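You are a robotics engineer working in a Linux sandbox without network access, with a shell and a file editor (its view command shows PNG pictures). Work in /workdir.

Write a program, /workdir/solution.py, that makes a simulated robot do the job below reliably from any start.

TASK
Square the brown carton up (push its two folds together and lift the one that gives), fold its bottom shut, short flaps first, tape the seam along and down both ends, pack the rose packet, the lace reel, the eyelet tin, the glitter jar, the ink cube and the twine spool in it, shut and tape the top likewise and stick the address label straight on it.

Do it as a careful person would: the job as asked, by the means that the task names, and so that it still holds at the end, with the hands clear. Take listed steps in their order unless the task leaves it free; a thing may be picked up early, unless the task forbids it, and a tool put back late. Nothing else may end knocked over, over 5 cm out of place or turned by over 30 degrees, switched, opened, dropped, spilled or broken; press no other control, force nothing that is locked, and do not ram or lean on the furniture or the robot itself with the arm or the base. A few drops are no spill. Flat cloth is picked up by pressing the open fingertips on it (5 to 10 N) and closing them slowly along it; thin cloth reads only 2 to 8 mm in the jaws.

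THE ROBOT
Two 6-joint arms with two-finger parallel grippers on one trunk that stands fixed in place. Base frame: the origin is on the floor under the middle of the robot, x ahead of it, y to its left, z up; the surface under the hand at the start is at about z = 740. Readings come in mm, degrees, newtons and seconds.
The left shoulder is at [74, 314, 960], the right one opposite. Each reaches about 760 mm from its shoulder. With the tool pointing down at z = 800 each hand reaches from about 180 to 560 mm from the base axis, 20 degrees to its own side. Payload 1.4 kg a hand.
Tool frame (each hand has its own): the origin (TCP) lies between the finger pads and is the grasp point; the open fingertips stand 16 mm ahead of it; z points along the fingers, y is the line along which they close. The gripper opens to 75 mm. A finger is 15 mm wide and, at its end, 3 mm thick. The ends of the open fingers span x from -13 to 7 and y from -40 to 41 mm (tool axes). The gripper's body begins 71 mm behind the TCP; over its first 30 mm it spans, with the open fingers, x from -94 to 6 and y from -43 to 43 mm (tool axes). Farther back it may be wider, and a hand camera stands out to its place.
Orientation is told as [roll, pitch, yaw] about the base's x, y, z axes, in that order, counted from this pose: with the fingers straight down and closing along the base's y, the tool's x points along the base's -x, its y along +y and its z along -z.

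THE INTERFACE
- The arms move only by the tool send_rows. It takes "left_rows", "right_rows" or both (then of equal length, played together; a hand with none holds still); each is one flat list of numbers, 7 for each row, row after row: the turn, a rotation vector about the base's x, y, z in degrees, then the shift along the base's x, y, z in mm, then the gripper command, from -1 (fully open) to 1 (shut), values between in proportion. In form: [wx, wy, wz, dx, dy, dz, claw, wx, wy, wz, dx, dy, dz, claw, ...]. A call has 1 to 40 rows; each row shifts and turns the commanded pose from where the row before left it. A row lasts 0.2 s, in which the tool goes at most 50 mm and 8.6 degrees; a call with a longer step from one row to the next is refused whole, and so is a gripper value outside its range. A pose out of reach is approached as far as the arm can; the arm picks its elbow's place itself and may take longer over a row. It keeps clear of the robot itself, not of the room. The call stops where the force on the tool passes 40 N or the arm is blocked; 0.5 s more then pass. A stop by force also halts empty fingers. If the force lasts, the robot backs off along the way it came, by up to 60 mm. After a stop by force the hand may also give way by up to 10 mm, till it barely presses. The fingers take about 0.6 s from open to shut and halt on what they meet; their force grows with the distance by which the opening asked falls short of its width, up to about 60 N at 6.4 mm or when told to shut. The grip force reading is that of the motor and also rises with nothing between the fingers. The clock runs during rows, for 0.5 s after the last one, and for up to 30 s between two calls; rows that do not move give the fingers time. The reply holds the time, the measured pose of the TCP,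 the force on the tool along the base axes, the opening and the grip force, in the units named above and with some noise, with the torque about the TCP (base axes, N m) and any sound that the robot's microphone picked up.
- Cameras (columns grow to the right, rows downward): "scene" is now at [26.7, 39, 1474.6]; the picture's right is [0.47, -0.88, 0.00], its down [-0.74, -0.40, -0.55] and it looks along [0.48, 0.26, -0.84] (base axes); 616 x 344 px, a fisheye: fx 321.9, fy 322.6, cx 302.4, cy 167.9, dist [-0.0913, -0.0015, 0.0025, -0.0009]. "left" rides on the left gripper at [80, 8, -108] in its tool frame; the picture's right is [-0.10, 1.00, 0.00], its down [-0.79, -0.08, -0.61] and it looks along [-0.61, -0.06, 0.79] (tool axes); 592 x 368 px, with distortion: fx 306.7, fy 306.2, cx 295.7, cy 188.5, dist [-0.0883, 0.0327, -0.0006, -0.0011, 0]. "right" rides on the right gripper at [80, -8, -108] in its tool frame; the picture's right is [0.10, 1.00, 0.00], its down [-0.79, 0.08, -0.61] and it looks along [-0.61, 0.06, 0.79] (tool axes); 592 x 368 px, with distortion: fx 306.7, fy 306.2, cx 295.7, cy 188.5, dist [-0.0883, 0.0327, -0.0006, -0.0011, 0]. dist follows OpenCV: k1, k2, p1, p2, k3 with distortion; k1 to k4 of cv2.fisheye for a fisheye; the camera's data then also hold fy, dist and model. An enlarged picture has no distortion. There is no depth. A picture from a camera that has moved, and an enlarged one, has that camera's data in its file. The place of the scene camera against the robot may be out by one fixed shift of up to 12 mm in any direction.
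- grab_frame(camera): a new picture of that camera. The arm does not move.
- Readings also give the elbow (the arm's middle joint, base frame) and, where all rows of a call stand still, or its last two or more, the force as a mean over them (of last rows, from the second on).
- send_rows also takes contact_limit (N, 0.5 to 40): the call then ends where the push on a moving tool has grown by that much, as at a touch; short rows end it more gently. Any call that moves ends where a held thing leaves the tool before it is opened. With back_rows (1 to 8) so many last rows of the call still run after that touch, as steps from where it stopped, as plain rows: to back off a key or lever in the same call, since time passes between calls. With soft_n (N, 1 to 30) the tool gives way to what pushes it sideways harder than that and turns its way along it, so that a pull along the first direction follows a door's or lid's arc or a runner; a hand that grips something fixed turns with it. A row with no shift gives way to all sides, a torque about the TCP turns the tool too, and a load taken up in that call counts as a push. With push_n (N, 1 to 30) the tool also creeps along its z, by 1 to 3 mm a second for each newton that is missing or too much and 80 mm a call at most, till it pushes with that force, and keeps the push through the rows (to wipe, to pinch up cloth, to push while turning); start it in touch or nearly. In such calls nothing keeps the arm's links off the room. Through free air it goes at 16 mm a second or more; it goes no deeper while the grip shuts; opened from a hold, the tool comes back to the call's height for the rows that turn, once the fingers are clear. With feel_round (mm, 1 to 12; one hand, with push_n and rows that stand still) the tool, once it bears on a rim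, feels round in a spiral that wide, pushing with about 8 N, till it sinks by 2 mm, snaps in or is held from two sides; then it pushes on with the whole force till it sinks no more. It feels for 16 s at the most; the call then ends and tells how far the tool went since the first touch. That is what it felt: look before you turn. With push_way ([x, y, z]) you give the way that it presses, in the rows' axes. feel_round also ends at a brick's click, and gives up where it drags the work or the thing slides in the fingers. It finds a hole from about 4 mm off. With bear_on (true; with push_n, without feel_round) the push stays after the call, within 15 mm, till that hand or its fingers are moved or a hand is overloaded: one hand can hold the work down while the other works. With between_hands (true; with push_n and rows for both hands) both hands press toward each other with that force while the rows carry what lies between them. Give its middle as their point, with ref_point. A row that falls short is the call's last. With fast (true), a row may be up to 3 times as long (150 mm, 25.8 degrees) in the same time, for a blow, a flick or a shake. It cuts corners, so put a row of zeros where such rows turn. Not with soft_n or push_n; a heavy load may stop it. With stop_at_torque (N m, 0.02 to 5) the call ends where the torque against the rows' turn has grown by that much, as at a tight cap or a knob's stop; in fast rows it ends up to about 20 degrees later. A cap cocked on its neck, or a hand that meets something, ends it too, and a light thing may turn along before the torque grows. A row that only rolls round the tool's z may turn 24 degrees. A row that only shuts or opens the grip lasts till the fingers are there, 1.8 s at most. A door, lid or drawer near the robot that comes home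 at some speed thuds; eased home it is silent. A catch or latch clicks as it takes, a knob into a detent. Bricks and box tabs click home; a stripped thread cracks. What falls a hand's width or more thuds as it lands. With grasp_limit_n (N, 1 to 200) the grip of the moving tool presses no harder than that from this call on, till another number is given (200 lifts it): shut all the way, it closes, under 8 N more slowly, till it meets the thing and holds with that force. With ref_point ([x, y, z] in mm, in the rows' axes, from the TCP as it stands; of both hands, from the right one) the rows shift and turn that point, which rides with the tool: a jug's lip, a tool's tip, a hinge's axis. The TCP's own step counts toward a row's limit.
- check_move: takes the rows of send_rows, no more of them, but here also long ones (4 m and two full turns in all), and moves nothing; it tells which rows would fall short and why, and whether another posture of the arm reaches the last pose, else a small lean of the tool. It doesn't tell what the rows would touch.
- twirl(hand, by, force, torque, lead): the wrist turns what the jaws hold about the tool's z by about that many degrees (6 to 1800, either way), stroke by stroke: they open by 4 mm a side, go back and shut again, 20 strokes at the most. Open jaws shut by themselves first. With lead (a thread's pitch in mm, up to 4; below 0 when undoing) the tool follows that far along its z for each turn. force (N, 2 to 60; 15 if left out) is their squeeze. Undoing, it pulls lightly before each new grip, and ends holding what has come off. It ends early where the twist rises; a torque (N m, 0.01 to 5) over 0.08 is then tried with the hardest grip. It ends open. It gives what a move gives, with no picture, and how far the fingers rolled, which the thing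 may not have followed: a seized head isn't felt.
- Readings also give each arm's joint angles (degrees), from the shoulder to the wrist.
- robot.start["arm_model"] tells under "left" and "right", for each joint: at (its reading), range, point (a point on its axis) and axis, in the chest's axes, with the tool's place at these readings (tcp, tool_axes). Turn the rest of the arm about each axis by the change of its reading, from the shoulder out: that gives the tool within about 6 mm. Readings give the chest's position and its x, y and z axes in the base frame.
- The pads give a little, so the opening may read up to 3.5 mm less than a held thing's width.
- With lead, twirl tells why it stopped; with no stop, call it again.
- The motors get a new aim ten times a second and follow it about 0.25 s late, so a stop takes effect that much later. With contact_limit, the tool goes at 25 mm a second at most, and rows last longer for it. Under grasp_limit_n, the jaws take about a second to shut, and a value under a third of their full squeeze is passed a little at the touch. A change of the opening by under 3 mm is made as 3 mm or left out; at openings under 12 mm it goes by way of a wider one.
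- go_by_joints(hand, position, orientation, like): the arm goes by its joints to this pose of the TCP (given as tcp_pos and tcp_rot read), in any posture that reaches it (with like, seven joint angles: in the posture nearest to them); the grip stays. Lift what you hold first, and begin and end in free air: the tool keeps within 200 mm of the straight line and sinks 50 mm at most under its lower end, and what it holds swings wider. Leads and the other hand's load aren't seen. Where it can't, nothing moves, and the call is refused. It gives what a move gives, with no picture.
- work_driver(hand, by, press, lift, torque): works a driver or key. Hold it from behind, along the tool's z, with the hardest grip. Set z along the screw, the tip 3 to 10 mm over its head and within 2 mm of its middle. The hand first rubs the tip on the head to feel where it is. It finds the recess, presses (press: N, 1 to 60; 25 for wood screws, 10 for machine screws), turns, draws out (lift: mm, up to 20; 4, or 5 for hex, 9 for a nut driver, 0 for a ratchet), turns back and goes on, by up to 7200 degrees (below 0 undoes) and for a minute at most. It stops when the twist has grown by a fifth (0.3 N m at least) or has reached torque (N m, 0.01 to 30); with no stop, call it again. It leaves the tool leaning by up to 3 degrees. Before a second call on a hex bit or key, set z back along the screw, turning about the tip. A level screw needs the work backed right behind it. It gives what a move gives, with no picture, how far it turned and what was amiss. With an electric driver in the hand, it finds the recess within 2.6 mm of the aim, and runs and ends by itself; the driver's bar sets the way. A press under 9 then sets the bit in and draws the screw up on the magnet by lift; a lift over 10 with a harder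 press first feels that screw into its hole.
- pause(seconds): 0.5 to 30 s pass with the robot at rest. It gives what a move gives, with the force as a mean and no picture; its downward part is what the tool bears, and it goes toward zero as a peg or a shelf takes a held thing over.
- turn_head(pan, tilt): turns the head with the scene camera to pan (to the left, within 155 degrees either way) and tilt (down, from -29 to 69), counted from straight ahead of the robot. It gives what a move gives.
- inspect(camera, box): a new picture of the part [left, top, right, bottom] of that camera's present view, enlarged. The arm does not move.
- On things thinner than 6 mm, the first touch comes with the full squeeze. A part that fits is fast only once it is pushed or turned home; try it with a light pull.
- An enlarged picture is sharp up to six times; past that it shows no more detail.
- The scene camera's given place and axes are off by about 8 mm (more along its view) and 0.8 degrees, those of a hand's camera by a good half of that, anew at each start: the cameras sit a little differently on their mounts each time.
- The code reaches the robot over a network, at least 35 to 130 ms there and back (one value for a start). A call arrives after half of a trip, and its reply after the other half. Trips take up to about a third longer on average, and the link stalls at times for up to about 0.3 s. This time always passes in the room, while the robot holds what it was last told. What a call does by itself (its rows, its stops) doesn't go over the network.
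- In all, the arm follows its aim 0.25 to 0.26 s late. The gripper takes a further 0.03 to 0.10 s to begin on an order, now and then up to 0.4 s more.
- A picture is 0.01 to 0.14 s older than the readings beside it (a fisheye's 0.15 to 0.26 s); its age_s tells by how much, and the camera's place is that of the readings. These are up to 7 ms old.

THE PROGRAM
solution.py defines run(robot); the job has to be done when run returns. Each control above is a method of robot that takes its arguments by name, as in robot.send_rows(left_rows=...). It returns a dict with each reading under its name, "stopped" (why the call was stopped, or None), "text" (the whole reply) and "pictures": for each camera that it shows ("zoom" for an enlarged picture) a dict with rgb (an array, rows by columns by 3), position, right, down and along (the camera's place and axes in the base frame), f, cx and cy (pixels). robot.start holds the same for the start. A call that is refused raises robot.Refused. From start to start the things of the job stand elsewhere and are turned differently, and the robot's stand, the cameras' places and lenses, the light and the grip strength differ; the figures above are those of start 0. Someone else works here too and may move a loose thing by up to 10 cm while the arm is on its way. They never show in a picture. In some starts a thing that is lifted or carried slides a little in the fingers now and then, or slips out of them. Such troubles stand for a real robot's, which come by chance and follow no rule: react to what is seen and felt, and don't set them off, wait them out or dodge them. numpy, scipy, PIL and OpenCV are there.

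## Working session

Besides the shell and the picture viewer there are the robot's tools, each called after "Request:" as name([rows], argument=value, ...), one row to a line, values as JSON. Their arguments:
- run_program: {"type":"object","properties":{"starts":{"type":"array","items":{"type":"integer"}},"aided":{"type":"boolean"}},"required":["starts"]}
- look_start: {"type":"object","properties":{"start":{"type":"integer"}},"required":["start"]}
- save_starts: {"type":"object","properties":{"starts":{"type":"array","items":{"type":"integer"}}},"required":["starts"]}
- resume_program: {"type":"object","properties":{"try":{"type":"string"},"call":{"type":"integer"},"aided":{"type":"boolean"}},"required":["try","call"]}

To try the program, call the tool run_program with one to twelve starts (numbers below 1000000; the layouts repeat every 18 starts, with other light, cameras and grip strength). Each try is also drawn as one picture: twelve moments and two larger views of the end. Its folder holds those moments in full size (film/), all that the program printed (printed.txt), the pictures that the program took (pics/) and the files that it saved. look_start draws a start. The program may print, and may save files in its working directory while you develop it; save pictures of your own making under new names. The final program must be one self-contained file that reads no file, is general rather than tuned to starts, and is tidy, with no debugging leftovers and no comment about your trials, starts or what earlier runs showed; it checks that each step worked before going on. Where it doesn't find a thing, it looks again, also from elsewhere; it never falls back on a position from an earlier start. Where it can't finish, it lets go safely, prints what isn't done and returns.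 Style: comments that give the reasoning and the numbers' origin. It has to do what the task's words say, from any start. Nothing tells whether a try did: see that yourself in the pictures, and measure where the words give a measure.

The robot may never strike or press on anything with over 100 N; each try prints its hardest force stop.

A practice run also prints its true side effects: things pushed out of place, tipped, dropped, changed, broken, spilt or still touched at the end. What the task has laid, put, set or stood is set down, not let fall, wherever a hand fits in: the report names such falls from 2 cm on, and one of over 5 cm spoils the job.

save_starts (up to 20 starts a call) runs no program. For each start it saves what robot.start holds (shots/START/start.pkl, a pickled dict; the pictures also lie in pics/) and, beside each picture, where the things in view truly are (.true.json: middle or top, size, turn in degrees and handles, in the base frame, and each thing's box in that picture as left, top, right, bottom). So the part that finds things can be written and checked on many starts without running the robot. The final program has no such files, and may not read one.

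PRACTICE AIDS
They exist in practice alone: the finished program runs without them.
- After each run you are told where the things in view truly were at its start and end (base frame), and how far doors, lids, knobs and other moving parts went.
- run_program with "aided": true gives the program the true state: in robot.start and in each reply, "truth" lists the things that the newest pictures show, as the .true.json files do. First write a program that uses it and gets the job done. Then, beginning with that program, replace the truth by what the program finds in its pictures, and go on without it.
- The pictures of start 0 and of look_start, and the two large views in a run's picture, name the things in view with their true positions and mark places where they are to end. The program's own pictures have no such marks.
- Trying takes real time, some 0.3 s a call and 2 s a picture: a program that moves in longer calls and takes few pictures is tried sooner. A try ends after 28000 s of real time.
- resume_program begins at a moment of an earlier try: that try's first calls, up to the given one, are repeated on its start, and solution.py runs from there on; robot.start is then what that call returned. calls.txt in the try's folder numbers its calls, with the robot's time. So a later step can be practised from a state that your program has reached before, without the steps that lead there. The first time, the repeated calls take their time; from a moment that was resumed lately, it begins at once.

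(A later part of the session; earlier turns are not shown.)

Request:
run_program(starts=[1,7], aided=true)

```text
start 1: the program ran to its end; ended at 530 s after 283 calls; force stops 1, the hardest at 41 N; side effects: none; picture: runs/073_start1/film.png
truly, at the start (base frame, mm): brown carton middle [454.0, 7.0, 742.0], turned -78.0 degrees; rose packet middle [617.0, 363.0, 757.0], turned 134.0 degrees; brown carton inside top [410.0, -2.0, 828.0], turned -78.0 degrees; lace reel middle [335.0, 168.0, 753.0], turned 90.0 degrees; eyelet tin middle [420.0, 217.0, 753.0], turned 70.0 degrees; glitter jar middle [414.0, 353.0, 759.0], turned 172.0 degrees; ink cube middle [559.0, 221.0, 752.0], turned 86.0 degrees; twine spool middle [633.0, 150.0, 759.0], turned -155.0 degrees; address label middle [711.0, -242.0, 815.0], turned -111.0 degrees; brown carton front bottom flap middle [362.0, -12.0, 742.0], turned to 0.0 degrees (shut 90.0, open 0.0); brown carton left bottom flap middle [359.0, 24.0, 749.0], turned to 0.0 degrees (shut 90.0, open 0.0); brown carton back bottom flap middle [397.0, -178.0, 752.0], turned to 0.0 degrees (shut 90.0, open 0.0); brown carton left wall middle [447.0, 42.0, 749.0], turned to 2.0 degrees (shut 90.0, open 0.0); brown carton back wall middle [488.0, -159.0, 752.0], turned to 178.0 degrees (shut 90.0, open 0.0); second stapler arm middle [466.0, 435.0, 781.0], turned to -0.0 degrees (shut 0.0, open 9.0); brown carton front top flap middle [546.0, 27.0, 742.0], turned to 0.0 degrees (shut 90.0, open 0.0)
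truly, at the end (base frame, mm): brown carton middle [434.0, 93.0, 742.0], turned -88.0 degrees; rose packet middle [617.0, 363.0, 757.0], turned 134.0 degrees; brown carton inside top [389.0, 91.0, 828.0], turned -88.0 degrees; lace reel middle [336.0, 236.0, 753.0], turned 82.0 degrees; eyelet tin middle [461.0, 294.0, 753.0], turned 81.0 degrees; glitter jar middle [414.0, 353.0, 759.0], turned 172.0 degrees; ink cube middle [564.0, 239.0, 752.0], turned 84.0 degrees; twine spool middle [633.0, 150.0, 759.0], turned -155.0 degrees; address label middle [711.0, -242.0, 815.0], turned -111.0 degrees; second stapler arm middle [466.0, 435.0, 781.0], turned to -0.0 degrees (shut 0.0, open 9.0); red tape gun middle [449.0, -459.0, 769.0], turned 3.0 degrees; parcel tape roll middle [485.0, -640.0, 764.0], turned -90.0 degrees
truly, parts that move: brown carton front bottom flap turns from 90 (shut) to 0 (open) degrees: 0 at the start, -0.1 to 0.2 on the way, 0.1 at the end; brown carton left bottom flap turns from 90 (shut) to 0 (open) degrees: 0 at the start, 0 to 0.3 on the way, 0.3 at the end; brown carton back bottom flap turns from 90 (shut) to 0 (open) degrees: 0 at the start, -0.4 to 0.4 on the way, -0.4 at the end; brown carton left wall turns from 90 (shut) to 0 (open) degrees: 2 at the start, 2 to 14.7 on the way, 2 at the end; brown carton back wall turns from 90 (shut) to 0 (open) degrees: 178 at the start, 165.3 to 178 on the way, 178 at the end; second stapler arm turns from 0 (shut) to 9 (open) degrees: -0 at the start, -0 to -0 on the way, -0 at the end; brown carton front top flap turns from 90 (shut) to 0 (open) degrees: 0 at the start, 0 to 0.3 on the way, 0.3 at the end; brown carton left top flap turns from 90 (shut) to 0 (open) degrees: 0 at the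 start, 0 to 0 on the way, 0 at the end

start 7: the program ran to its end; ended at 370 s after 181 calls; force stops 0; side effects: none; picture: runs/073_start7/film.png
truly, at the start (base frame, mm): brown carton middle [348.0, 33.0, 742.0], turned -103.0 degrees; rose packet middle [570.0, 246.0, 757.0], turned -58.0 degrees; brown carton inside top [304.0, 43.0, 828.0], turned -103.0 degrees; lace reel middle [231.0, 281.0, 753.0], turned 134.0 degrees; eyelet tin middle [449.0, 249.0, 753.0], turned -124.0 degrees; glitter jar middle [577.0, 42.0, 759.0], turned -78.0 degrees; ink cube middle [542.0, -88.0, 752.0], turned -95.0 degrees; twine spool middle [353.0, 227.0, 759.0], turned 98.0 degrees; address label middle [575.0, -297.0, 815.0], turned -73.0 degrees; red tape gun middle [340.0, -432.0, 769.0], turned 5.0 degrees; brown carton left bottom flap middle [268.0, 87.0, 749.0], turned to 0.0 degrees (shut 90.0, open 0.0); brown carton left wall middle [356.0, 67.0, 749.0], turned to 2.0 degrees (shut 90.0, open 0.0); brown carton front bottom flap middle [256.0, 54.0, 742.0], turned to 0.0 degrees (shut 90.0, open 0.0); second stapler arm middle [366.0, 385.0, 781.0], turned to -0.0 degrees (shut 0.0, open 9.0); brown carton left top flap middle [443.0, 47.0, 749.0], turned to 0.0 degrees (shut 90.0, open 0.0); parcel tape roll middle [385.0, -690.0, 764.0], turned -90.0 degrees
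truly, at the end (base frame, mm): brown carton middle [375.0, 12.0, 742.0], turned -90.0 degrees; rose packet middle [570.0, 246.0, 757.0], turned -58.0 degrees; brown carton inside top [331.0, 12.0, 828.0], turned -90.0 degrees; lace reel middle [231.0, 281.0, 753.0], turned 134.0 degrees; eyelet tin middle [449.0, 249.0, 753.0], turned -124.0 degrees; glitter jar middle [340.0, 301.0, 759.0], turned -111.0 degrees; ink cube middle [481.0, 327.0, 752.0], turned -28.0 degrees; twine spool middle [315.0, 229.0, 759.0], turned 68.0 degrees; address label middle [575.0, -297.0, 815.0], turned -73.0 degrees; red tape gun middle [340.0, -432.0, 769.0], turned 5.0 degrees; second stapler arm middle [366.0, 385.0, 781.0], turned to -0.0 degrees (shut 0.0, open 9.0); parcel tape roll middle [385.0, -690.0, 764.0], turned -90.0 degrees; stapler middle [365.0, 385.0, 756.0], turned -5.0 degrees
truly, parts that move: brown carton left bottom flap turns from 90 (shut) to 0 (open) degrees: 0 at the start, 0 to 0 on the way, 0 at the end; brown carton left wall turns from 90 (shut) to 0 (open) degrees: 2 at the start, 2 to 2 on the way, 2 at the end; brown carton front bottom flap turns from 90 (shut) to 0 (open) degrees: 0 at the start, 0 to 0 on the way, 0 at the end; second stapler arm turns from 0 (shut) to 9 (open) degrees: -0 at the start, -0 to -0 on the way, -0 at the end; brown carton left top flap turns from 90 (shut) to 0 (open) degrees: 0 at the start, 0 to 0 on the way, 0 at the end; brown carton right wall turns from 90 (shut) to 0 (open) degrees: 2 at the start, 2 to 2 on the way, 2 at the end; brown carton right top flap turns from 90 (shut) to 0 (open) degrees: -0 at the start, -0 to -0 on the way, -0 at the end; brown carton back wall turns from 90 (shut) to 0 (open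) degrees: 178 at the start, 178 to 178 on the way, 178 at the end
```

```bash
cd /workdir; ls; wc -l src/*.py; ls runs | tail -8; cat runs/073_start1/out.txt | tail -60
```

```text
__pycache__
dev
dev2
pics
runs
shots
solution.py
src
start0
   130 src/01_head.py
   198 src/02_arm.py
   233 src/03_rig.py
    84 src/04_view.py
    77 src/05_carton.py
   268 src/06_eyes.py
   224 src/07_things.py
    90 src/08_setup.py
   211 src/09_handling.py
   205 src/10_flat.py
   145 src/11_fold.py
   211 src/12_tape.py
   134 src/13_pack.py
    69 src/14_label.py
    46 src/15_job.py
  2325 total
067_start0
068_start0
069_start0
070_start0
071_start0
072_start0
073_start1
073_start7
  flat [457.2  11.7] -78.0 [454.0, 7.0, 742.0]
  drag [457.2  11.7] -78.0 [422. -10.] -90.0 (((110.0, -70, 753.0), np.float64(122.4178281443204), 20), 75.0, 8)
    f 94 r [ 416.3 -105.9  763.4] F[0. 0. 0.] lag[-0.4 -0.   0.9] read[0. 0. 2.] w75.1
    f 95 r [ 416.3 -105.9  753.4] F[ 0.  0. -3.] lag[-1.9 -1.1  2.8] read[-1. -0.  9.] w75.1
    f 96 r [ 414.3 -107.   756.1] F[ 0.  0. -8.] lag[0.4 0.7 0.9] read[-0. -1.  9.] w75.1
    f 97 r [ 357.6 -116.5  756.1] F[-3.1 -0.6 -8. ] lag[5.1 1.5 1.2] read[ 1. -2.  8.] w74.9
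    f 98 r [ 357.6 -116.5  756.1] F[-4.7 -0.9 -8. ] lag[4.8 1.8 1. ] read[ 3. -1.  8.] w74.9
    f 99 r [ 357.6 -116.5  756.1] F[-6.1 -1.3 -8. ] lag[4.7 1.5 1.4] read[5. 2. 9.] w75.1
    f 100 r [ 357.6 -116.5  756.1] F[-7.5 -1.6 -8. ] lag[1.4 0.6 1. ] read[ 3.  1. 10.] w75.1
    f 101 r [ 358.9 -115.9  763.2] F[0. 0. 0.] lag[ 0.2  0.3 -0.9] read[ 0. -0. -1.] w75.1
    f 102 r [ 358.9 -115.9  807.2] F[0. 0. 0.] lag[-0.5 -0.4 -1. ] read[-0. -0. -2.] w75.1
  flat [420.9  -5.3] -86.7 [418.0, -10.0, 742.0]
  drag [420.9  -5.3] -86.7 [422. -10.] -90.0 (((110.0, -70, 753.0), np.float64(127.33731604334808), 20), 75.0, 8)
    f 107 r [ 362.3 -114.8  763.4] F[0. 0. 0.] lag[0.  0.1 0.5] read[-2. -0.  1.] w75.1
    f 108 r [ 362.3 -114.8  753.4] F[ 0.  0. -3.] lag[-1.8 -1.3  2.4] read[-1. -0. 14.] w75.1
    f 109 r [ 360.4 -116.1  755.8] F[ 0.  0. -8.] lag[0.7 0.1 0.9] read[-1.  1.  9.] w75.1
    f 110 r [ 357.2 -116.   755.8] F[-3.1 -0.7 -8. ] lag[3.9 1.8 1.3] read[3. 1. 9.] w74.9
    f 111 r [ 357.2 -116.   755.8] F[-4.2 -1.2 -8. ] lag[3.9 1.6 1.4] read[ 1. -0. 10.] w74.9
    f 112 r [ 357.2 -116.   755.8] F[-5.4 -1.6 -8. ] lag[3.8 1.8 1.4] read[4. 1. 8.] w74.9
    f 113 r [ 357.2 -116.   755.8] F[-6.5 -2.1 -8. ] lag[3.2 1.6 1.6] read[ 3. -0. 11.] w74.9
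    f 114 r [ 357.2 -116.   755.8] F[-7.4 -2.5 -8. ] lag[2.7 1.3 1.6] read[ 4.  0. 12.] w74.9
    f 115 r [ 357.2 -116.   755.8] F[-8.2 -2.8 -8. ] lag[2.6 1.  1.4] read[ 4.  2. 12.] w74.9
    f 116 r [ 359.8 -115.   763.2] F[0. 0. 0.] lag[-0.6 -1.  -1.3] read[ 0.  0. -2.] w75.1
    f 117 r [ 359.8 -115.   807.2] F[0. 0. 0.] lag[-0.7 -0.7 -0.7] read[-0.  0. -2.] w75.1
  flat [423.3  -7.6] -88.8 [420.0, -12.0, 742.0]
 ok make_room 120 t223
== room call 120 t223
  flat [423.3  -7.6] -88.8 [420.0, -12.0, 742.0]
  @ pinned 138 t252 [423.0, -12.0, 742.0] -89.0 0 | l [-1.  -1.9  0.5] F[-1. -2. 15.] w74.0 | r [-0.6 -0.5 -0.2] F[ 1. -0.  0.] w75.1
  @ primed 143 t264 [422.0, -11.0, 742.0] -89.0 0 rw=14.7 lw=14.7 | l [-0.1 -0.9  0.6] F[-0. -1. 13.] w74.2 | r [ 0.7 -2.6 -2.2] F[-2. -1. -2.] w75.1
  @ stop 152 t281 [422.0, -8.0, 750.0] -89.0 4 rw=4.8 lw=4.8 | l [ 0.3 -0.4  0.6] F[ 2.  2. 11.] w0.0 | r [ 1.  -1.2 -1.9] F[-1.  0.  1.] w75.1
  @ a16 154 t284 [421.0, -7.0, 751.0] -89.0 5 rw=4.8 lw=4.8 | l [ 0.4 -0.1  0.9] F[-0.  3.  8.] w0.0 | r [ 0.6  2.3 -0.1] F[ 3. -4. -0.] w75.1
  @ a16 156 t286 [421.0, -7.0, 753.0] -89.0 6 rw=4.8 lw=4.8 | l [ 0.4 -0.   0.8] F[-2.  4.  8.] w0.0 | r [0.4 6.1 0.8] F[-4. -4. -0.] w75.1
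  @ a17 158 t288 [421.0, -6.0, 764.0] -89.0 10 rw=4.8 lw=4.8 | l [ 0.1 -0.3  1.2] F[2. 7. 5.] w0.0 | r [-0.8 23.8  8.1] F[-1. -5.  1.] w75.1
  @ a24 160 t289 [421.0, -6.0, 771.0] -89.0 14 rw=4.8 lw=4.8 | l [ 0.5 -0.9  1. ] F[-2.  5.  6.] w0.0 | r [-0.5 27.4  8.4] F[-4. -0. -1.] w75.1
  @ a32 162 t291 [421.0, -5.0, 776.0] -89.0 16 rw=4.8 lw=4.8 | l [ 0.8 -0.8  0.7] F[-2.  2.  7.] w0.0 | r [-0.1 18.2  4.4] F[-1. -1. -2.] w75.1
  @ a45 164 t293 [421.0, -1.0, 786.0] -89.0 21 rw=4.8 lw=4.8 | l [ 0.8 -1.2  1. ] F[-0.  1.  8.] w0.0 | r [-0.4  8.4  1.1] F[-0. -1. -2.] w75.1
  @ a60 166 t296 [421.0, 4.0, 798.0] -89.0 28 rw=4.8 lw=4.8 | l [ 0.8 -1.1  0.9] F[-0.  2.  9.] w0.0 | r [-1.4 -0.2  0. ] F[ 1. -6.  2.] w75.1
   ! stopped 167 stopped in row 13 (right hand): the force on the tool passed its limit at 41 N (the readings are fro
PRINT At 299 s: a move was cut short (stopped in row 13 (right hand): the force on the tool passed its limit at 41 N (the readings are from after the stop); the commanded pose is now the measured one).
 line 1698, in square_up  line 1673, in open_tube  line 2378, in follow  line 420, in follow
  @ trouble 168 t299 [419.0, 26.0, 812.0] -90.0 36 | l [0. 0. 0.] F[-0.  2.  1.] w0.0 | r [0. 0. 0.] F[ 0. -6.  9.] w75.1
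PRINT At 366 s: the finger does not get on the carton's lower layer.
 line 1698, in square_up  line 1649, in open_tube  line 1637, in pin_lower_layer
  @ trouble 203 t366 [432.0, 93.0, 742.0] -89.0 0 | l [-0.6  0.7  0. ] F[ 0. -2. -2.] w75.1 | r [ 0.9  4.7 -3.4] F[-1. -0.  3.] w74.9
PRINT At 439 s: the finger does not get on the carton's lower layer.
 line 1698, in square_up  line 1649, in open_tube  line 1637, in pin_lower_layer
  @ trouble 240 t439 [434.0, 93.0, 742.0] -88.0 0 | l [ 0.8 -1.4 -0.2] F[ 0. -0. -2.] w75.1 | r [-0.3  4.3 -3.5] F[ 1. -1.  3.] w75.1
PRINT At 512 s: the finger does not get on the carton's lower layer.
 line 1698, in square_up  line 1649, in open_tube  line 1637, in pin_lower_layer
  @ trouble 278 t512 [434.0, 93.0, 742.0] -88.0 0 | l [-0.3  0.5 -1.7] F[ 0.  0. -3.] w75.1 | r [-0.7  4.1 -3.3] F[0. 0. 1.] w75.1
  File "solution.py", line 2409, in attempt
  File "solution.py", line 1233, in attempt
  File "solution.py", line 1698, in square_up
  File "solution.py", line 1649, in open_tube
  File "solution.py", line 1637, in pin_lower_layer
<run_path>.Trouble: the finger does not get on the carton's lower layer
  @ fail 283 t530 [434.0, 93.0, 742.0] -88.0 0
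== fail call 283 t530
real 463
```

```bash
cd /workdir; cat runs/073_start7/out.txt | tail -50; ls runs/073_start7 runs/073_start1
```

```text
 ok calibrate 69 t133
 ok survey 77 t133
== find call 77 t133
  pick ink cube left 40 True 50.1 score 0.47 84
  put [497. 328.]
  pick glitter jar left 35 True 43.8 score 0.60 96
  put [353. 304.]
  pick twine spool left 0 True 45.1 score 0.89 108
  put [329. 232.]
  flat [359.4  34.4] -103.5 [348.0, 33.0, 742.0]
  drag [359.4  34.4] -103.5 [390.  10.] -90.0 (((110.0, -70, 753.0), np.float64(162.44079095257152), 20), 75.0, 8)
    f 118 r [269.  -50.6 763.4] F[0. 0. 0.] lag[0.4 1.1 0.4] read[-0.  2.  2.] w75.0
    f 119 r [269.  -50.6 753.4] F[ 0.  0. -3.] lag[-0.2 -1.   2.8] read[-4. -2. 13.] w74.9
    f 120 r [268.8 -51.5 756.2] F[ 0.  0. -8.] lag[0.4 0.3 1. ] read[-2.  1.  9.] w74.9
    f 121 r [322.  -93.7 756.2] F[ 2.5 -2.  -8. ] lag[-0.2  0.4  1. ] read[-4.  2.  8.] w74.9
    f 122 r [321.8 -93.3 763.2] F[0. 0. 0.] lag[0.7 0.5 0.2] read[-0. -0. -3.] w75.0
    f 123 r [321.8 -93.3 807.2] F[0. 0. 0.] lag[ 0.7  0.3 -0.4] read[ 0. -0. -3.] w75.0
  flat [387.2  13.4] -91.0 [375.0, 12.0, 742.0]
 ok make_room 126 t249
== room call 126 t249
  flat [387.2  13.4] -91.0 [375.0, 12.0, 742.0]
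   ! 136 left hand out of reach, approached as far as the arm can: row 1 (row 1: the arm would meet the robot's body; short by 3.0 mm and 0.0 degrees)
PRINT At 266 s: a move was cut short (out of reach).
 line 1698, in square_up  line 1649, in open_tube  line 1628, in pin_lower_layer  line 446, in bear  line 424, in move  line 2378, in follow  line 420, in follow
  @ trouble 137 t266 [375.0, 12.0, 742.0] -90.0 0 | l [0. 0. 0.] F[1. 0. 5.] w75.0 | r [ 0.2  0.5 -0.4] F[ 1. -1. -1.] w75.0
  flat [387.2  13.4] -91.0 [375.0, 12.0, 742.0]
   ! 149 left hand out of reach, approached as far as the arm can: row 1 (row 1: the arm would meet the robot's body; short by 10.0 mm and 0.0 degrees)
PRINT At 296 s: a move was cut short (out of reach).
 line 1698, in square_up  line 1649, in open_tube  line 1627, in pin_lower_layer  line 424, in move  line 2378, in follow  line 420, in follow
  @ trouble 150 t296 [375.0, 12.0, 742.0] -90.0 0 | l [0. 0. 0.] F[0. 1. 2.] w74.9 | r [-0.5  0.7 -1.6] F[ 1.  0. -2.] w75.0
  flat [387.2  13.4] -91.0 [375.0, 12.0, 742.0]
   ! 163 left hand out of reach, approached as far as the arm can: row 2 (row 2: the arm would meet the robot's body; short by 4.0 mm and 1.0 degrees)
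PRINT At 326 s: a move was cut short (out of reach).
 line 1698, in square_up  line 1649, in open_tube  line 1628, in pin_lower_layer  line 446, in bear  line 424, in move  line 2378, in follow  line 420, in follow
  @ trouble 164 t326 [375.0, 12.0, 742.0] -90.0 0 | l [0. 0. 0.] F[2. 4. 5.] w75.0 | r [-0.8 -0.1 -2.4] F[ 1. -0. -1.] w75.0
  flat [387.2  13.5] -91.0 [375.0, 12.0, 742.0]
   ! 176 left hand out of reach, approached as far as the arm can: row 3 (row 3: the arm would meet the robot's body; short by 9.0 mm and 0.0 degrees)
PRINT At 356 s: a move was cut short (out of reach).
 line 1698, in square_up  line 1649, in open_tube  line 1627, in pin_lower_layer  line 424, in move  line 2378, in follow  line 420, in follow
  @ trouble 177 t356 [375.0, 12.0, 742.0] -90.0 0 | l [0. 0. 0.] F[ 1. -1.  2.] w74.9 | r [-1.1  0.9 -2. ] F[ 1. -0. -2.] w75.0
  File "solution.py", line 1649, in open_tube
  File "solution.py", line 1627, in pin_lower_layer
  File "solution.py", line 424, in move
  File "solution.py", line 2378, in follow
  File "solution.py", line 420, in follow
<run_path>.Trouble: a move was cut short (out of reach)
  @ fail 181 t370 [375.0, 12.0, 742.0] -90.0 0
== fail call 181 t370
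real 312
runs/073_start1:
calls.txt
film
film.png
k_fail.pkl
k_find.pkl
k_room.pkl
m138_pinned.png
m143_primed.png
m152_stop.png
m154_a16.png
m156_a16.png
m158_a17.png
m160_a24.png
m162_a32.png
m164_a45.png
m166_a60.png
m168_trouble.png
m203_trouble.png
m240_trouble.png
m278_trouble.png
m283_fail.png
out.txt
pics
printed.txt
solution.py

runs/073_start7:
calls.txt
film
film.png
k_fail.pkl
k_find.pkl
k_room.pkl
m137_trouble.png
m150_trouble.png
m164_trouble.png
m177_trouble.png
m181_fail.png
out.txt
pics
printed.txt
solution.py
```

```bash
cd /workdir; cat src/01_head.py src/03_rig.py src/05_carton.py
```

```text
"""Erects a flat carton, tapes its bottom, packs six things, tapes its top and labels it.

Units are mm, degrees and newtons, in the robot's base frame.  The program has four layers:
the arms (kinematics and an error model), the rig (moves, with collision checks), the eyes
(models fitted to pictures, which also calibrate arms and cameras) and the job's steps.
"""
import contextlib
import copy
import itertools

import cv2
import numpy as np
from scipy.ndimage import gaussian_filter1d
from scipy.spatial.transform import Rotation

EX, EY, EZ = np.eye(3)
ZERO = np.zeros(3)
TABLE = 740.0


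class Trouble(Exception):
    """A step did not work out; the message says what was seen or felt."""


# ------------------------------------------------------------------------------- geometry

def vec(*values):
    return np.array(values, float)


def norm(v):
    return np.linalg.norm(v, axis=-1)


def unit(v):
    return v / norm(v)[..., None]


def spin(turn_vector):
    """Rotation matrix (or matrices) for a rotation vector in degrees."""
    return Rotation.from_rotvec(np.radians(turn_vector)).as_matrix()


def turn(axis, degrees):
    return spin(np.multiply.outer(degrees, axis))


def turn_between(start, end):
    """Rotation vector, in degrees, that takes one set of axes to another."""
    return np.degrees(Rotation.from_matrix(end @ start.T).as_rotvec())


def sin(degrees):
    return np.sin(np.radians(degrees))


def cos(degrees):
    return np.cos(np.radians(degrees))


def heading(yaw):
    return vec(cos(yaw), sin(yaw), 0)


def yaw_of(v):
    return float(np.degrees(np.arctan2(v[1], v[0])))


def wrap(degrees, period=360):
    return (degrees + period / 2) % period - period / 2


def at_height(point, z):
    return vec(point[0], point[1], z)


def grid(*ticks):
    return np.stack(np.meshgrid(*ticks, indexing="ij"), -1).astype(float)


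def tool_axes(along, camera_side):
    """Tool axes with the fingers along one direction and the camera toward another."""
    z = unit(along)
    x = unit(camera_side - (camera_side @ z) * z)
    return np.c_[x, np.cross(z, x), z]


def leaning(toward, lean, camera_side=None):
    """Fingers that point down and, by `lean`, toward a level direction; camera underneath."""
    along = toward * sin(lean) - EZ * cos(lean)
    return tool_axes(along, -toward if camera_side is None else camera_side)


class Place:
    """A frame on the table: u along a thing, v to the left of that, z the height as it is."""

    def __init__(self, centre, yaw):
        self.centre, self.yaw = at_height(centre, 0), float(yaw)
        self.u, self.v = heading(yaw), heading(yaw + 90)
        self.axes = np.c_[self.u, self.v, EZ]

    def __call__(self, u, v, z):
        return self.centre + self.axes @ vec(u, v, z)

    def moved(self, values):
        """Shifted by x and y, and turned."""
        return Place(self.centre + at_height(values, 0), self.yaw + values[2])

    def off(self, other):
        """Distance and turn to another place."""
        return norm(other.centre - self.centre), abs(wrap(other.yaw - self.yaw))


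class Block:
    """A box in space: something to keep clear of, or a plate of the carton."""

    def __init__(self, centre, axes, half):
        self.centre, self.axes, self.half = centre, axes, np.asarray(half, float)

    def distance(self, points):
        beyond = np.abs((points - self.centre) @ self.axes) - self.half
        return norm(np.maximum(beyond, 0)) + np.minimum(beyond.max(-1), 0)

    def entry(self, origin, rays):
        """How far along each ray from `origin` the box begins; infinite for a miss."""
        start = (origin - self.centre) @ self.axes
        slope = 1 / (rays @ self.axes + 1e-12)
        a, b = (-self.half - start) * slope, (self.half - start) * slope
        near, far = np.minimum(a, b).max(-1), np.maximum(a, b).min(-1)
        return np.where((near <= far) & (near > 0), near, np.inf)


# ---------------------------------------------------------------------------------- moves

ROW_SHIFT, ROW_TURN = 45.0, 8.0       # just inside what one row of send_rows may do
CLUTTER = TABLE + 80                  # nothing that lies on the table is taller than this


def read_pose(reply, arm):
    turned = Rotation.from_euler("xyz", reply[arm.name + "_tcp_rot"], degrees=True)
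    return vec(*reply[arm.name + "_tcp_pos"]), turned.as_matrix() * vec(-1, 1, -1)


class Rig:
    """Moves the two arms to aims in the true frame, and keeps track of what they were told."""

    def __init__(self, robot):
        self.robot = robot
        self.left, self.right = self.arms = Arm("left", 1), Arm("right", -1)
        self.obstacles = {}           # name: list of Blocks that travel keeps clear of
        self.terrain = None
        self.sounds = []
        self.read(robot.start)
        for arm in self.arms:
            self.forget_aim(arm)

    def read(self, reply):
        """Takes in a reply.  Joint angles come from the TCP's pose, which is read more finely."""
        for arm in self.arms:
            point, axes = read_pose(reply, arm)
            arm.reading = arm.solve(point + TIP_AHEAD * axes[:, 2], axes, as_read=True)[0]
            arm.width = reply[arm.name + "_gripper_width"]
        self.sounds += [line for line in reply.get("text", "").splitlines() if "heard" in line]
        self.reply = reply
        return reply

    def forget_aim(self, arm, told=None):
        """After a stop the robot goes on from where the hand is, and so must we."""
        arm.told = told or read_pose(self.reply, arm)
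        arm.aim, arm.trim = None, np.zeros(6)
        arm.aim = arm.pose

    def heard(self, word):
        return sum(line.count(word) for line in self.sounds)

    def send(self, commands, **options):
        """Plays joint commands, one a row, for one arm or both; False if the robot stopped."""
        poses = {}
        for arm, joints in commands.items():
            tips, axes = arm.chain(np.array(joints), as_read=True)[:2]
            poses[arm] = [arm.told] + list(zip(tips - TIP_AHEAD * axes[..., 2], axes))
        rows = {arm: [] for arm in commands}
        for i in range(len(joints)):
            steps = {arm: np.r_[turn_between(p[i][1], p[i + 1][1]), p[i + 1][0] - p[i][0]]
                     for arm, p in poses.items()}
            parts = 1 + int(max(max(norm(s[:3]) / ROW_TURN, norm(s[3:]) / ROW_SHIFT)
                                for s in steps.values()))
            for arm, step in steps.items():
                rows[arm] += [np.r_[step / parts, 1 - 2 * arm.jaws / FULL_OPEN]] * parts
        for first in range(0, len(rows[arm]), 40):
            lists = {arm.name + "_rows": np.round(r[first:first + 40], 4).ravel().tolist()
                     for arm, r in rows.items()}
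            reply = self.read(self.robot.send_rows(**lists, **options))
            if reply["stopped"] or "out of reach" in reply["text"]:
                for arm in commands:
                    self.forget_aim(arm)
                return False
        for arm in commands:
            arm.told = poses[arm][-1]
        return True

    def follow(self, paths, step=10, rest=0, may_stop=False, **options):
        """Takes hands in straight lines through lists of aims, in time with each other."""
        commands = {arm: [] for arm in paths}
        for i in range(max(map(len, paths.values()))):
            legs = {arm: (([arm.aim] + path)[min(i, len(path))], path[min(i, len(path) - 1)])
                    for arm, path in paths.items()}
            count = 1 + int(max(max(norm(b.tip - a.tip), 3 * norm(turn_between(a.axes, b.axes)),
                                    2 * norm(b.force - a.force)) for a, b in legs.values()) / step)
            for arm, (start, end) in legs.items():
                for k in range(1, count + 1):
                    aim = start.toward(end, k / count)
                    joints, margin = arm.solve(aim.tip, aim.axes)
                    if margin < -1:
                        raise Trouble(f"the {arm.name} hand cannot reach {aim.tip.round()}")
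                    commands[arm].append(np.clip(arm.command(joints, aim), LOWEST + 0.5, HIGHEST - 0.5))
        for arm, path in paths.items():
            arm.aim = path[-1]
            commands[arm] += commands[arm][-1:] * rest
        arrived = self.send(commands, **options)
        if not arrived and not may_stop:
            raise Trouble(f"a move was cut short ({self.reply['stopped'] or 'out of reach'})")
        return arrived

    def move(self, arm, *aims, **options):
        return self.follow({arm: list(aims)}, **options)

    def shift(self, arm, shift, **options):
        return self.move(arm, arm.aim.shifted(shift), **options)

    def settle(self, *arms, within=0.7):
        """Joint friction leaves a free hand a few mm off its aim: nudge the joints until not."""
        for _ in range(4):
            off = [arm for arm in arms if norm(arm.lag) > within]
            if not off:
                return
            for arm in off:
                missing = arm.solve(arm.aim.tip, arm.aim.axes)[0] - arm.joints
                arm.trim = np.clip(arm.trim + 0.8 * missing, -3, 3)
            self.follow({arm: [arm.aim] for arm in off})

    def bear(self, arm, aim, force):
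        """Presses on a surface that should lie at an aim; tells how far off it was met.

        The wrist is soft in one way only, so a hand that is told to go into a surface presses
        far harder than meant.  Hence it touches lightly first and takes that place for its aim.
        """
        self.move(arm, aim.shifted(2 * unit(force)).pushing(3 * unit(force)), step=3, rest=1)
        self.move(arm, Aim(arm.pose.tip, aim.axes).pushing(force), step=6, rest=1)
        return arm.aim.tip - aim.tip

    def lift_off(self, arm, shift):
        """Takes the force off a hand where it stands, so that it drags nothing along, and leaves."""
        here = Aim(arm.pose.tip, arm.aim.axes)
        self.move(arm, here, here.shifted(6 * unit(shift)), step=4)
        self.move(arm, here.shifted(shift), step=25)

    def back_off(self, arm):
        """Leaves whatever a hand is touching: back along its fingers and up, as far as it reaches."""
        here = arm.pose
        if np.abs(arm.joints - PARKED).max() > 5:
            way = [here.back(back).shifted(up * EZ) for back, up in ((0, 0), (25, 5), (50, 15), (75, 40), (75, 80))]
            way = list(itertools.takewhile(lambda aim: arm.room(aim) > 0, way))
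            if way:
                self.move(arm, *way, may_stop=True)

    def push_home(self, arm, most, within=2):
        """A hand that slides a load stays behind its aim: adds level force, up to `most`, till it is there."""
        for _ in range(5):
            if norm(arm.lag[:2]) < within or norm(arm.aim.force[:2]) > most:
                return
            missing = at_height(np.linalg.solve(arm.compliance()[:2, :2], -arm.lag[:2]), 0)
            self.move(arm, arm.aim.pushing(missing * min(1, 3 / norm(missing))), rest=1)

    def grip(self, arm, opening, force=200):
        """Sets the jaws and waits for them; returns the opening as read."""
        arm.jaws = opening
        self.move(arm, arm.aim, rest=5, grasp_limit_n=force)
        return arm.width

    def wait(self, seconds):
        self.read(self.robot.pause(seconds=seconds))

    def gaps(self, arm, joints, width=None, floor=CLUTTER, ignore=()):
        """Room between an arm, in one posture or many, and each thing that it must not touch."""
        centres, radii = arm.balls(joints, width)
        other = self.right if arm is self.left else self.left
        others, other_radii = other.balls(other.joints)
        rooms = [(norm(centres[..., None, :] - others) - other_radii).min(-1), centres[..., 2] - floor]
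        if self.terrain:
            rooms.append(self.terrain.distance(centres))
        rooms += [np.min([block.distance(centres) for block in blocks], 0)
                  for name, blocks in self.obstacles.items() if blocks and name not in ignore]
        return np.stack([(room - radii).min(-1) for room in rooms] + [arm.body_gap(joints)], -1)

    def gap(self, *args, **options):
        return self.gaps(*args, **options).min(-1)

    def route(self, arm, start, end, width):
        """A free path in joint space: trees grow from both ends till they meet, then corners are cut."""
        def apart(a, b):
            return norm((a - b) * (1, 1, 1, 0.5, 0.5, 0.3))

        def passable(a, b):
            # An end of the path may lie close to the work; the margin grows away from it.
            postures = np.linspace(a, b, 3 + int(apart(a, b) / 2.5))
            allowed = [rooms + apart(postures, e)[:, None] / 3 - 1 for e, rooms in ends]
            return (self.gaps(arm, postures, width) > np.minimum(np.minimum(*allowed), 12)).all()

        def nearest(paths, posture):
            return paths[np.argmin(apart(np.array([path[-1] for path in paths]), posture))]

        ends = [(e, self.gaps(arm, e, width)) for e in (start, end)]
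        if passable(start, end):
            return [start, end]
        random, trees = np.random.default_rng(0), ([[start]], [[end]])
        for i in range(3000):
            own, other = trees[i % 2], trees[1 - i % 2]
            target = start + random.random() * (end - start) + random.normal(size=6) * random.uniform(3, 45)
            target = np.clip(target, LOWEST + 6, HIGHEST - 6)
            path = nearest(own, target)
            way = path[-1] + (target - path[-1]) * min(1, random.uniform(5, 30) / apart(target, path[-1]))
            if passable(path[-1], way):
                own.append(path + [way])
                if passable(way, nearest(other, way)[-1]):
                    corners = (own[-1] + nearest(other, way)[::-1])[::-1 if i % 2 else 1]
                    break
        else:
            raise Trouble(f"the {arm.name} arm finds no free way")
        for _ in range(40):
            i = random.integers(1, max(len(corners) - 1, 2))
            if len(corners) > 2 and passable(corners[i - 1], corners[i + 1]):
                del corners[i]
            elif len(corners) > 2:
                way = corners[i] + random.uniform(0.1, 0.5) * (corners[i + random.choice((-1, 1))] - corners[i])
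                if passable(corners[i - 1], way) and passable(way, corners[i + 1]):
                    corners[i] = way
        return corners

    def travel(self, arm, aim, opening=None):
        """Swings an arm through free air to an aim, setting the jaws on the way."""
        end, margin = arm.solve(aim.tip, aim.axes)
        if margin < 0:
            raise Trouble(f"the {arm.name} hand cannot reach {aim.tip.round()}")
        start, before = arm.joints, arm.aim
        corners = self.route(arm, start, end, max(arm.width, opening or 0))
        postures = []
        for a, b in zip(corners, corners[1:]):
            tips, axes = arm.chain(np.linspace(a, b, 9))[:2]
            swing = max(norm(turn_between(axes[i], axes[i + 1])) for i in range(8))
            count = 1 + int(8 * max(norm(np.diff(tips, axis=0)).max() / 38, swing / 7))
            postures += list(np.linspace(a, b, count + 1)[1:])
        arm.jaws = arm.jaws if opening is None else opening
        arm.aim, arm.trim = aim, np.zeros(6)
        commands = [np.clip(arm.command(joints, before.toward(aim, (i + 1) / len(postures))),
                            LOWEST + 0.5, HIGHEST - 0.5) for i, joints in enumerate(postures)]
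        if not self.send({arm: commands + commands[-1:] * 2}):
            raise Trouble(f"the {arm.name} arm was stopped on its way")

    def park(self, *arms):
        for arm in arms or self.arms:
            if np.abs(arm.joints - PARKED).max() > 5:
                self.travel(arm, Aim(*arm.chain(PARKED)[:2]))


# ----------------------------------------------------------------------------- the carton

# Measured in pictures: inner length and width, the board, the walls' heights and the flaps.
LENGTH, WIDTH, BOARD = 240.0, 170.0, 3.5
LONG_WALL, SHORT_WALL, FLAP = 101.0, 94.0, 86.5
FLAP_SLIT = 3.0                       # each flap ends this far short of the corners


class Carton:
    """The carton as twelve plates.

    Lying, its place is the middle of the wall that it lies on, with u from the left fold to
    the right one and the bottom flaps at -v.  Standing, its place is its middle, u along it.
    `corner` is the angle between the walls at the left fold, `short` and `long` are how far
    the upper flaps are folded in; the lower ones are open or shut.
    """

    def __init__(self, place, lying=False, corner=90.0, shut_below=False, short=(0, 0), long=(0, 0)):
        self.place, self.lying, self.corner, self.shut_below = place, lying, corner, shut_below
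        self.short, self.long = tuple(short), tuple(long)

    def but(self, **changes):
        other = copy.copy(self)
        vars(other).update(changes)
        return other

    def varied(self, values):
        """Changed in x, y, yaw, the corner, the two short flaps and the two long ones."""
        return self.but(place=self.place.moved(values), corner=self.corner + values[3],
                        short=tuple(self.short + values[4:6]), long=tuple(self.long + values[6:8]))

    @property
    def middle(self):
        """Height of the middle of the standing carton's walls."""
        return TABLE + LONG_WALL / 2 + (BOARD / 2 if self.shut_below else FLAP)

    @property
    def rim(self):
        """Height of the hinges of the upper long flaps."""
        return self.middle + LONG_WALL / 2

    @property
    def top(self):
        return self.rim + BOARD / 2

    def plates(self):
        u, v = self.place.u, self.place.v
        if self.lying:
            tube, side = -v, u * cos(self.corner) + EZ * sin(self.corner)
            first = self.place(-LENGTH / 2, 0, TABLE + BOARD)
        else:
            tube, side = EZ, u * cos(self.corner) + v * sin(self.corner)
            first = self.place(0, 0, self.middle) - u * LENGTH / 2 - side * WIDTH / 2
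        corners = first + np.cumsum([ZERO, u * LENGTH, side * WIDTH, -u * LENGTH], 0)
        plates = []
        for i, folded in enumerate((self.long[0], self.short[1], self.long[1], self.short[0])):
            edge = corners[(i + 1) % 4] - corners[i]
            along, height = unit(edge), (LONG_WALL, SHORT_WALL)[i % 2]
            outward = np.cross(along, tube)
            centre = corners[i] + edge / 2 + outward * BOARD / 2
            plates.append(Block(centre, np.c_[along, tube, outward], (norm(edge) / 2, height / 2, BOARD / 2)))
            for end, angle in ((1, folded), (-1, 90 * self.shut_below)):
                way = end * tube * cos(angle) - outward * sin(angle)
                plates.append(Block(centre + end * tube * height / 2 + way * FLAP / 2,
                                    np.c_[along, way, np.cross(along, way)],
                                    (norm(edge) / 2 - FLAP_SLIT, FLAP / 2, BOARD / 2)))
        return plates


def on_plates(plates, rows):
    """Rows of plate number, point, tangent and normal, taken from the plates' frames to the base's."""
    numbers = rows[:, 0].astype(int)
    axes = np.array([plate.axes for plate in plates])[numbers]
    points, tangents, normals = np.einsum("nij,nkj->kni", axes, rows[:, 1:].reshape(-1, 3, 3))
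    return points + np.array([plate.centre for plate in plates])[numbers], tangents, normals
```

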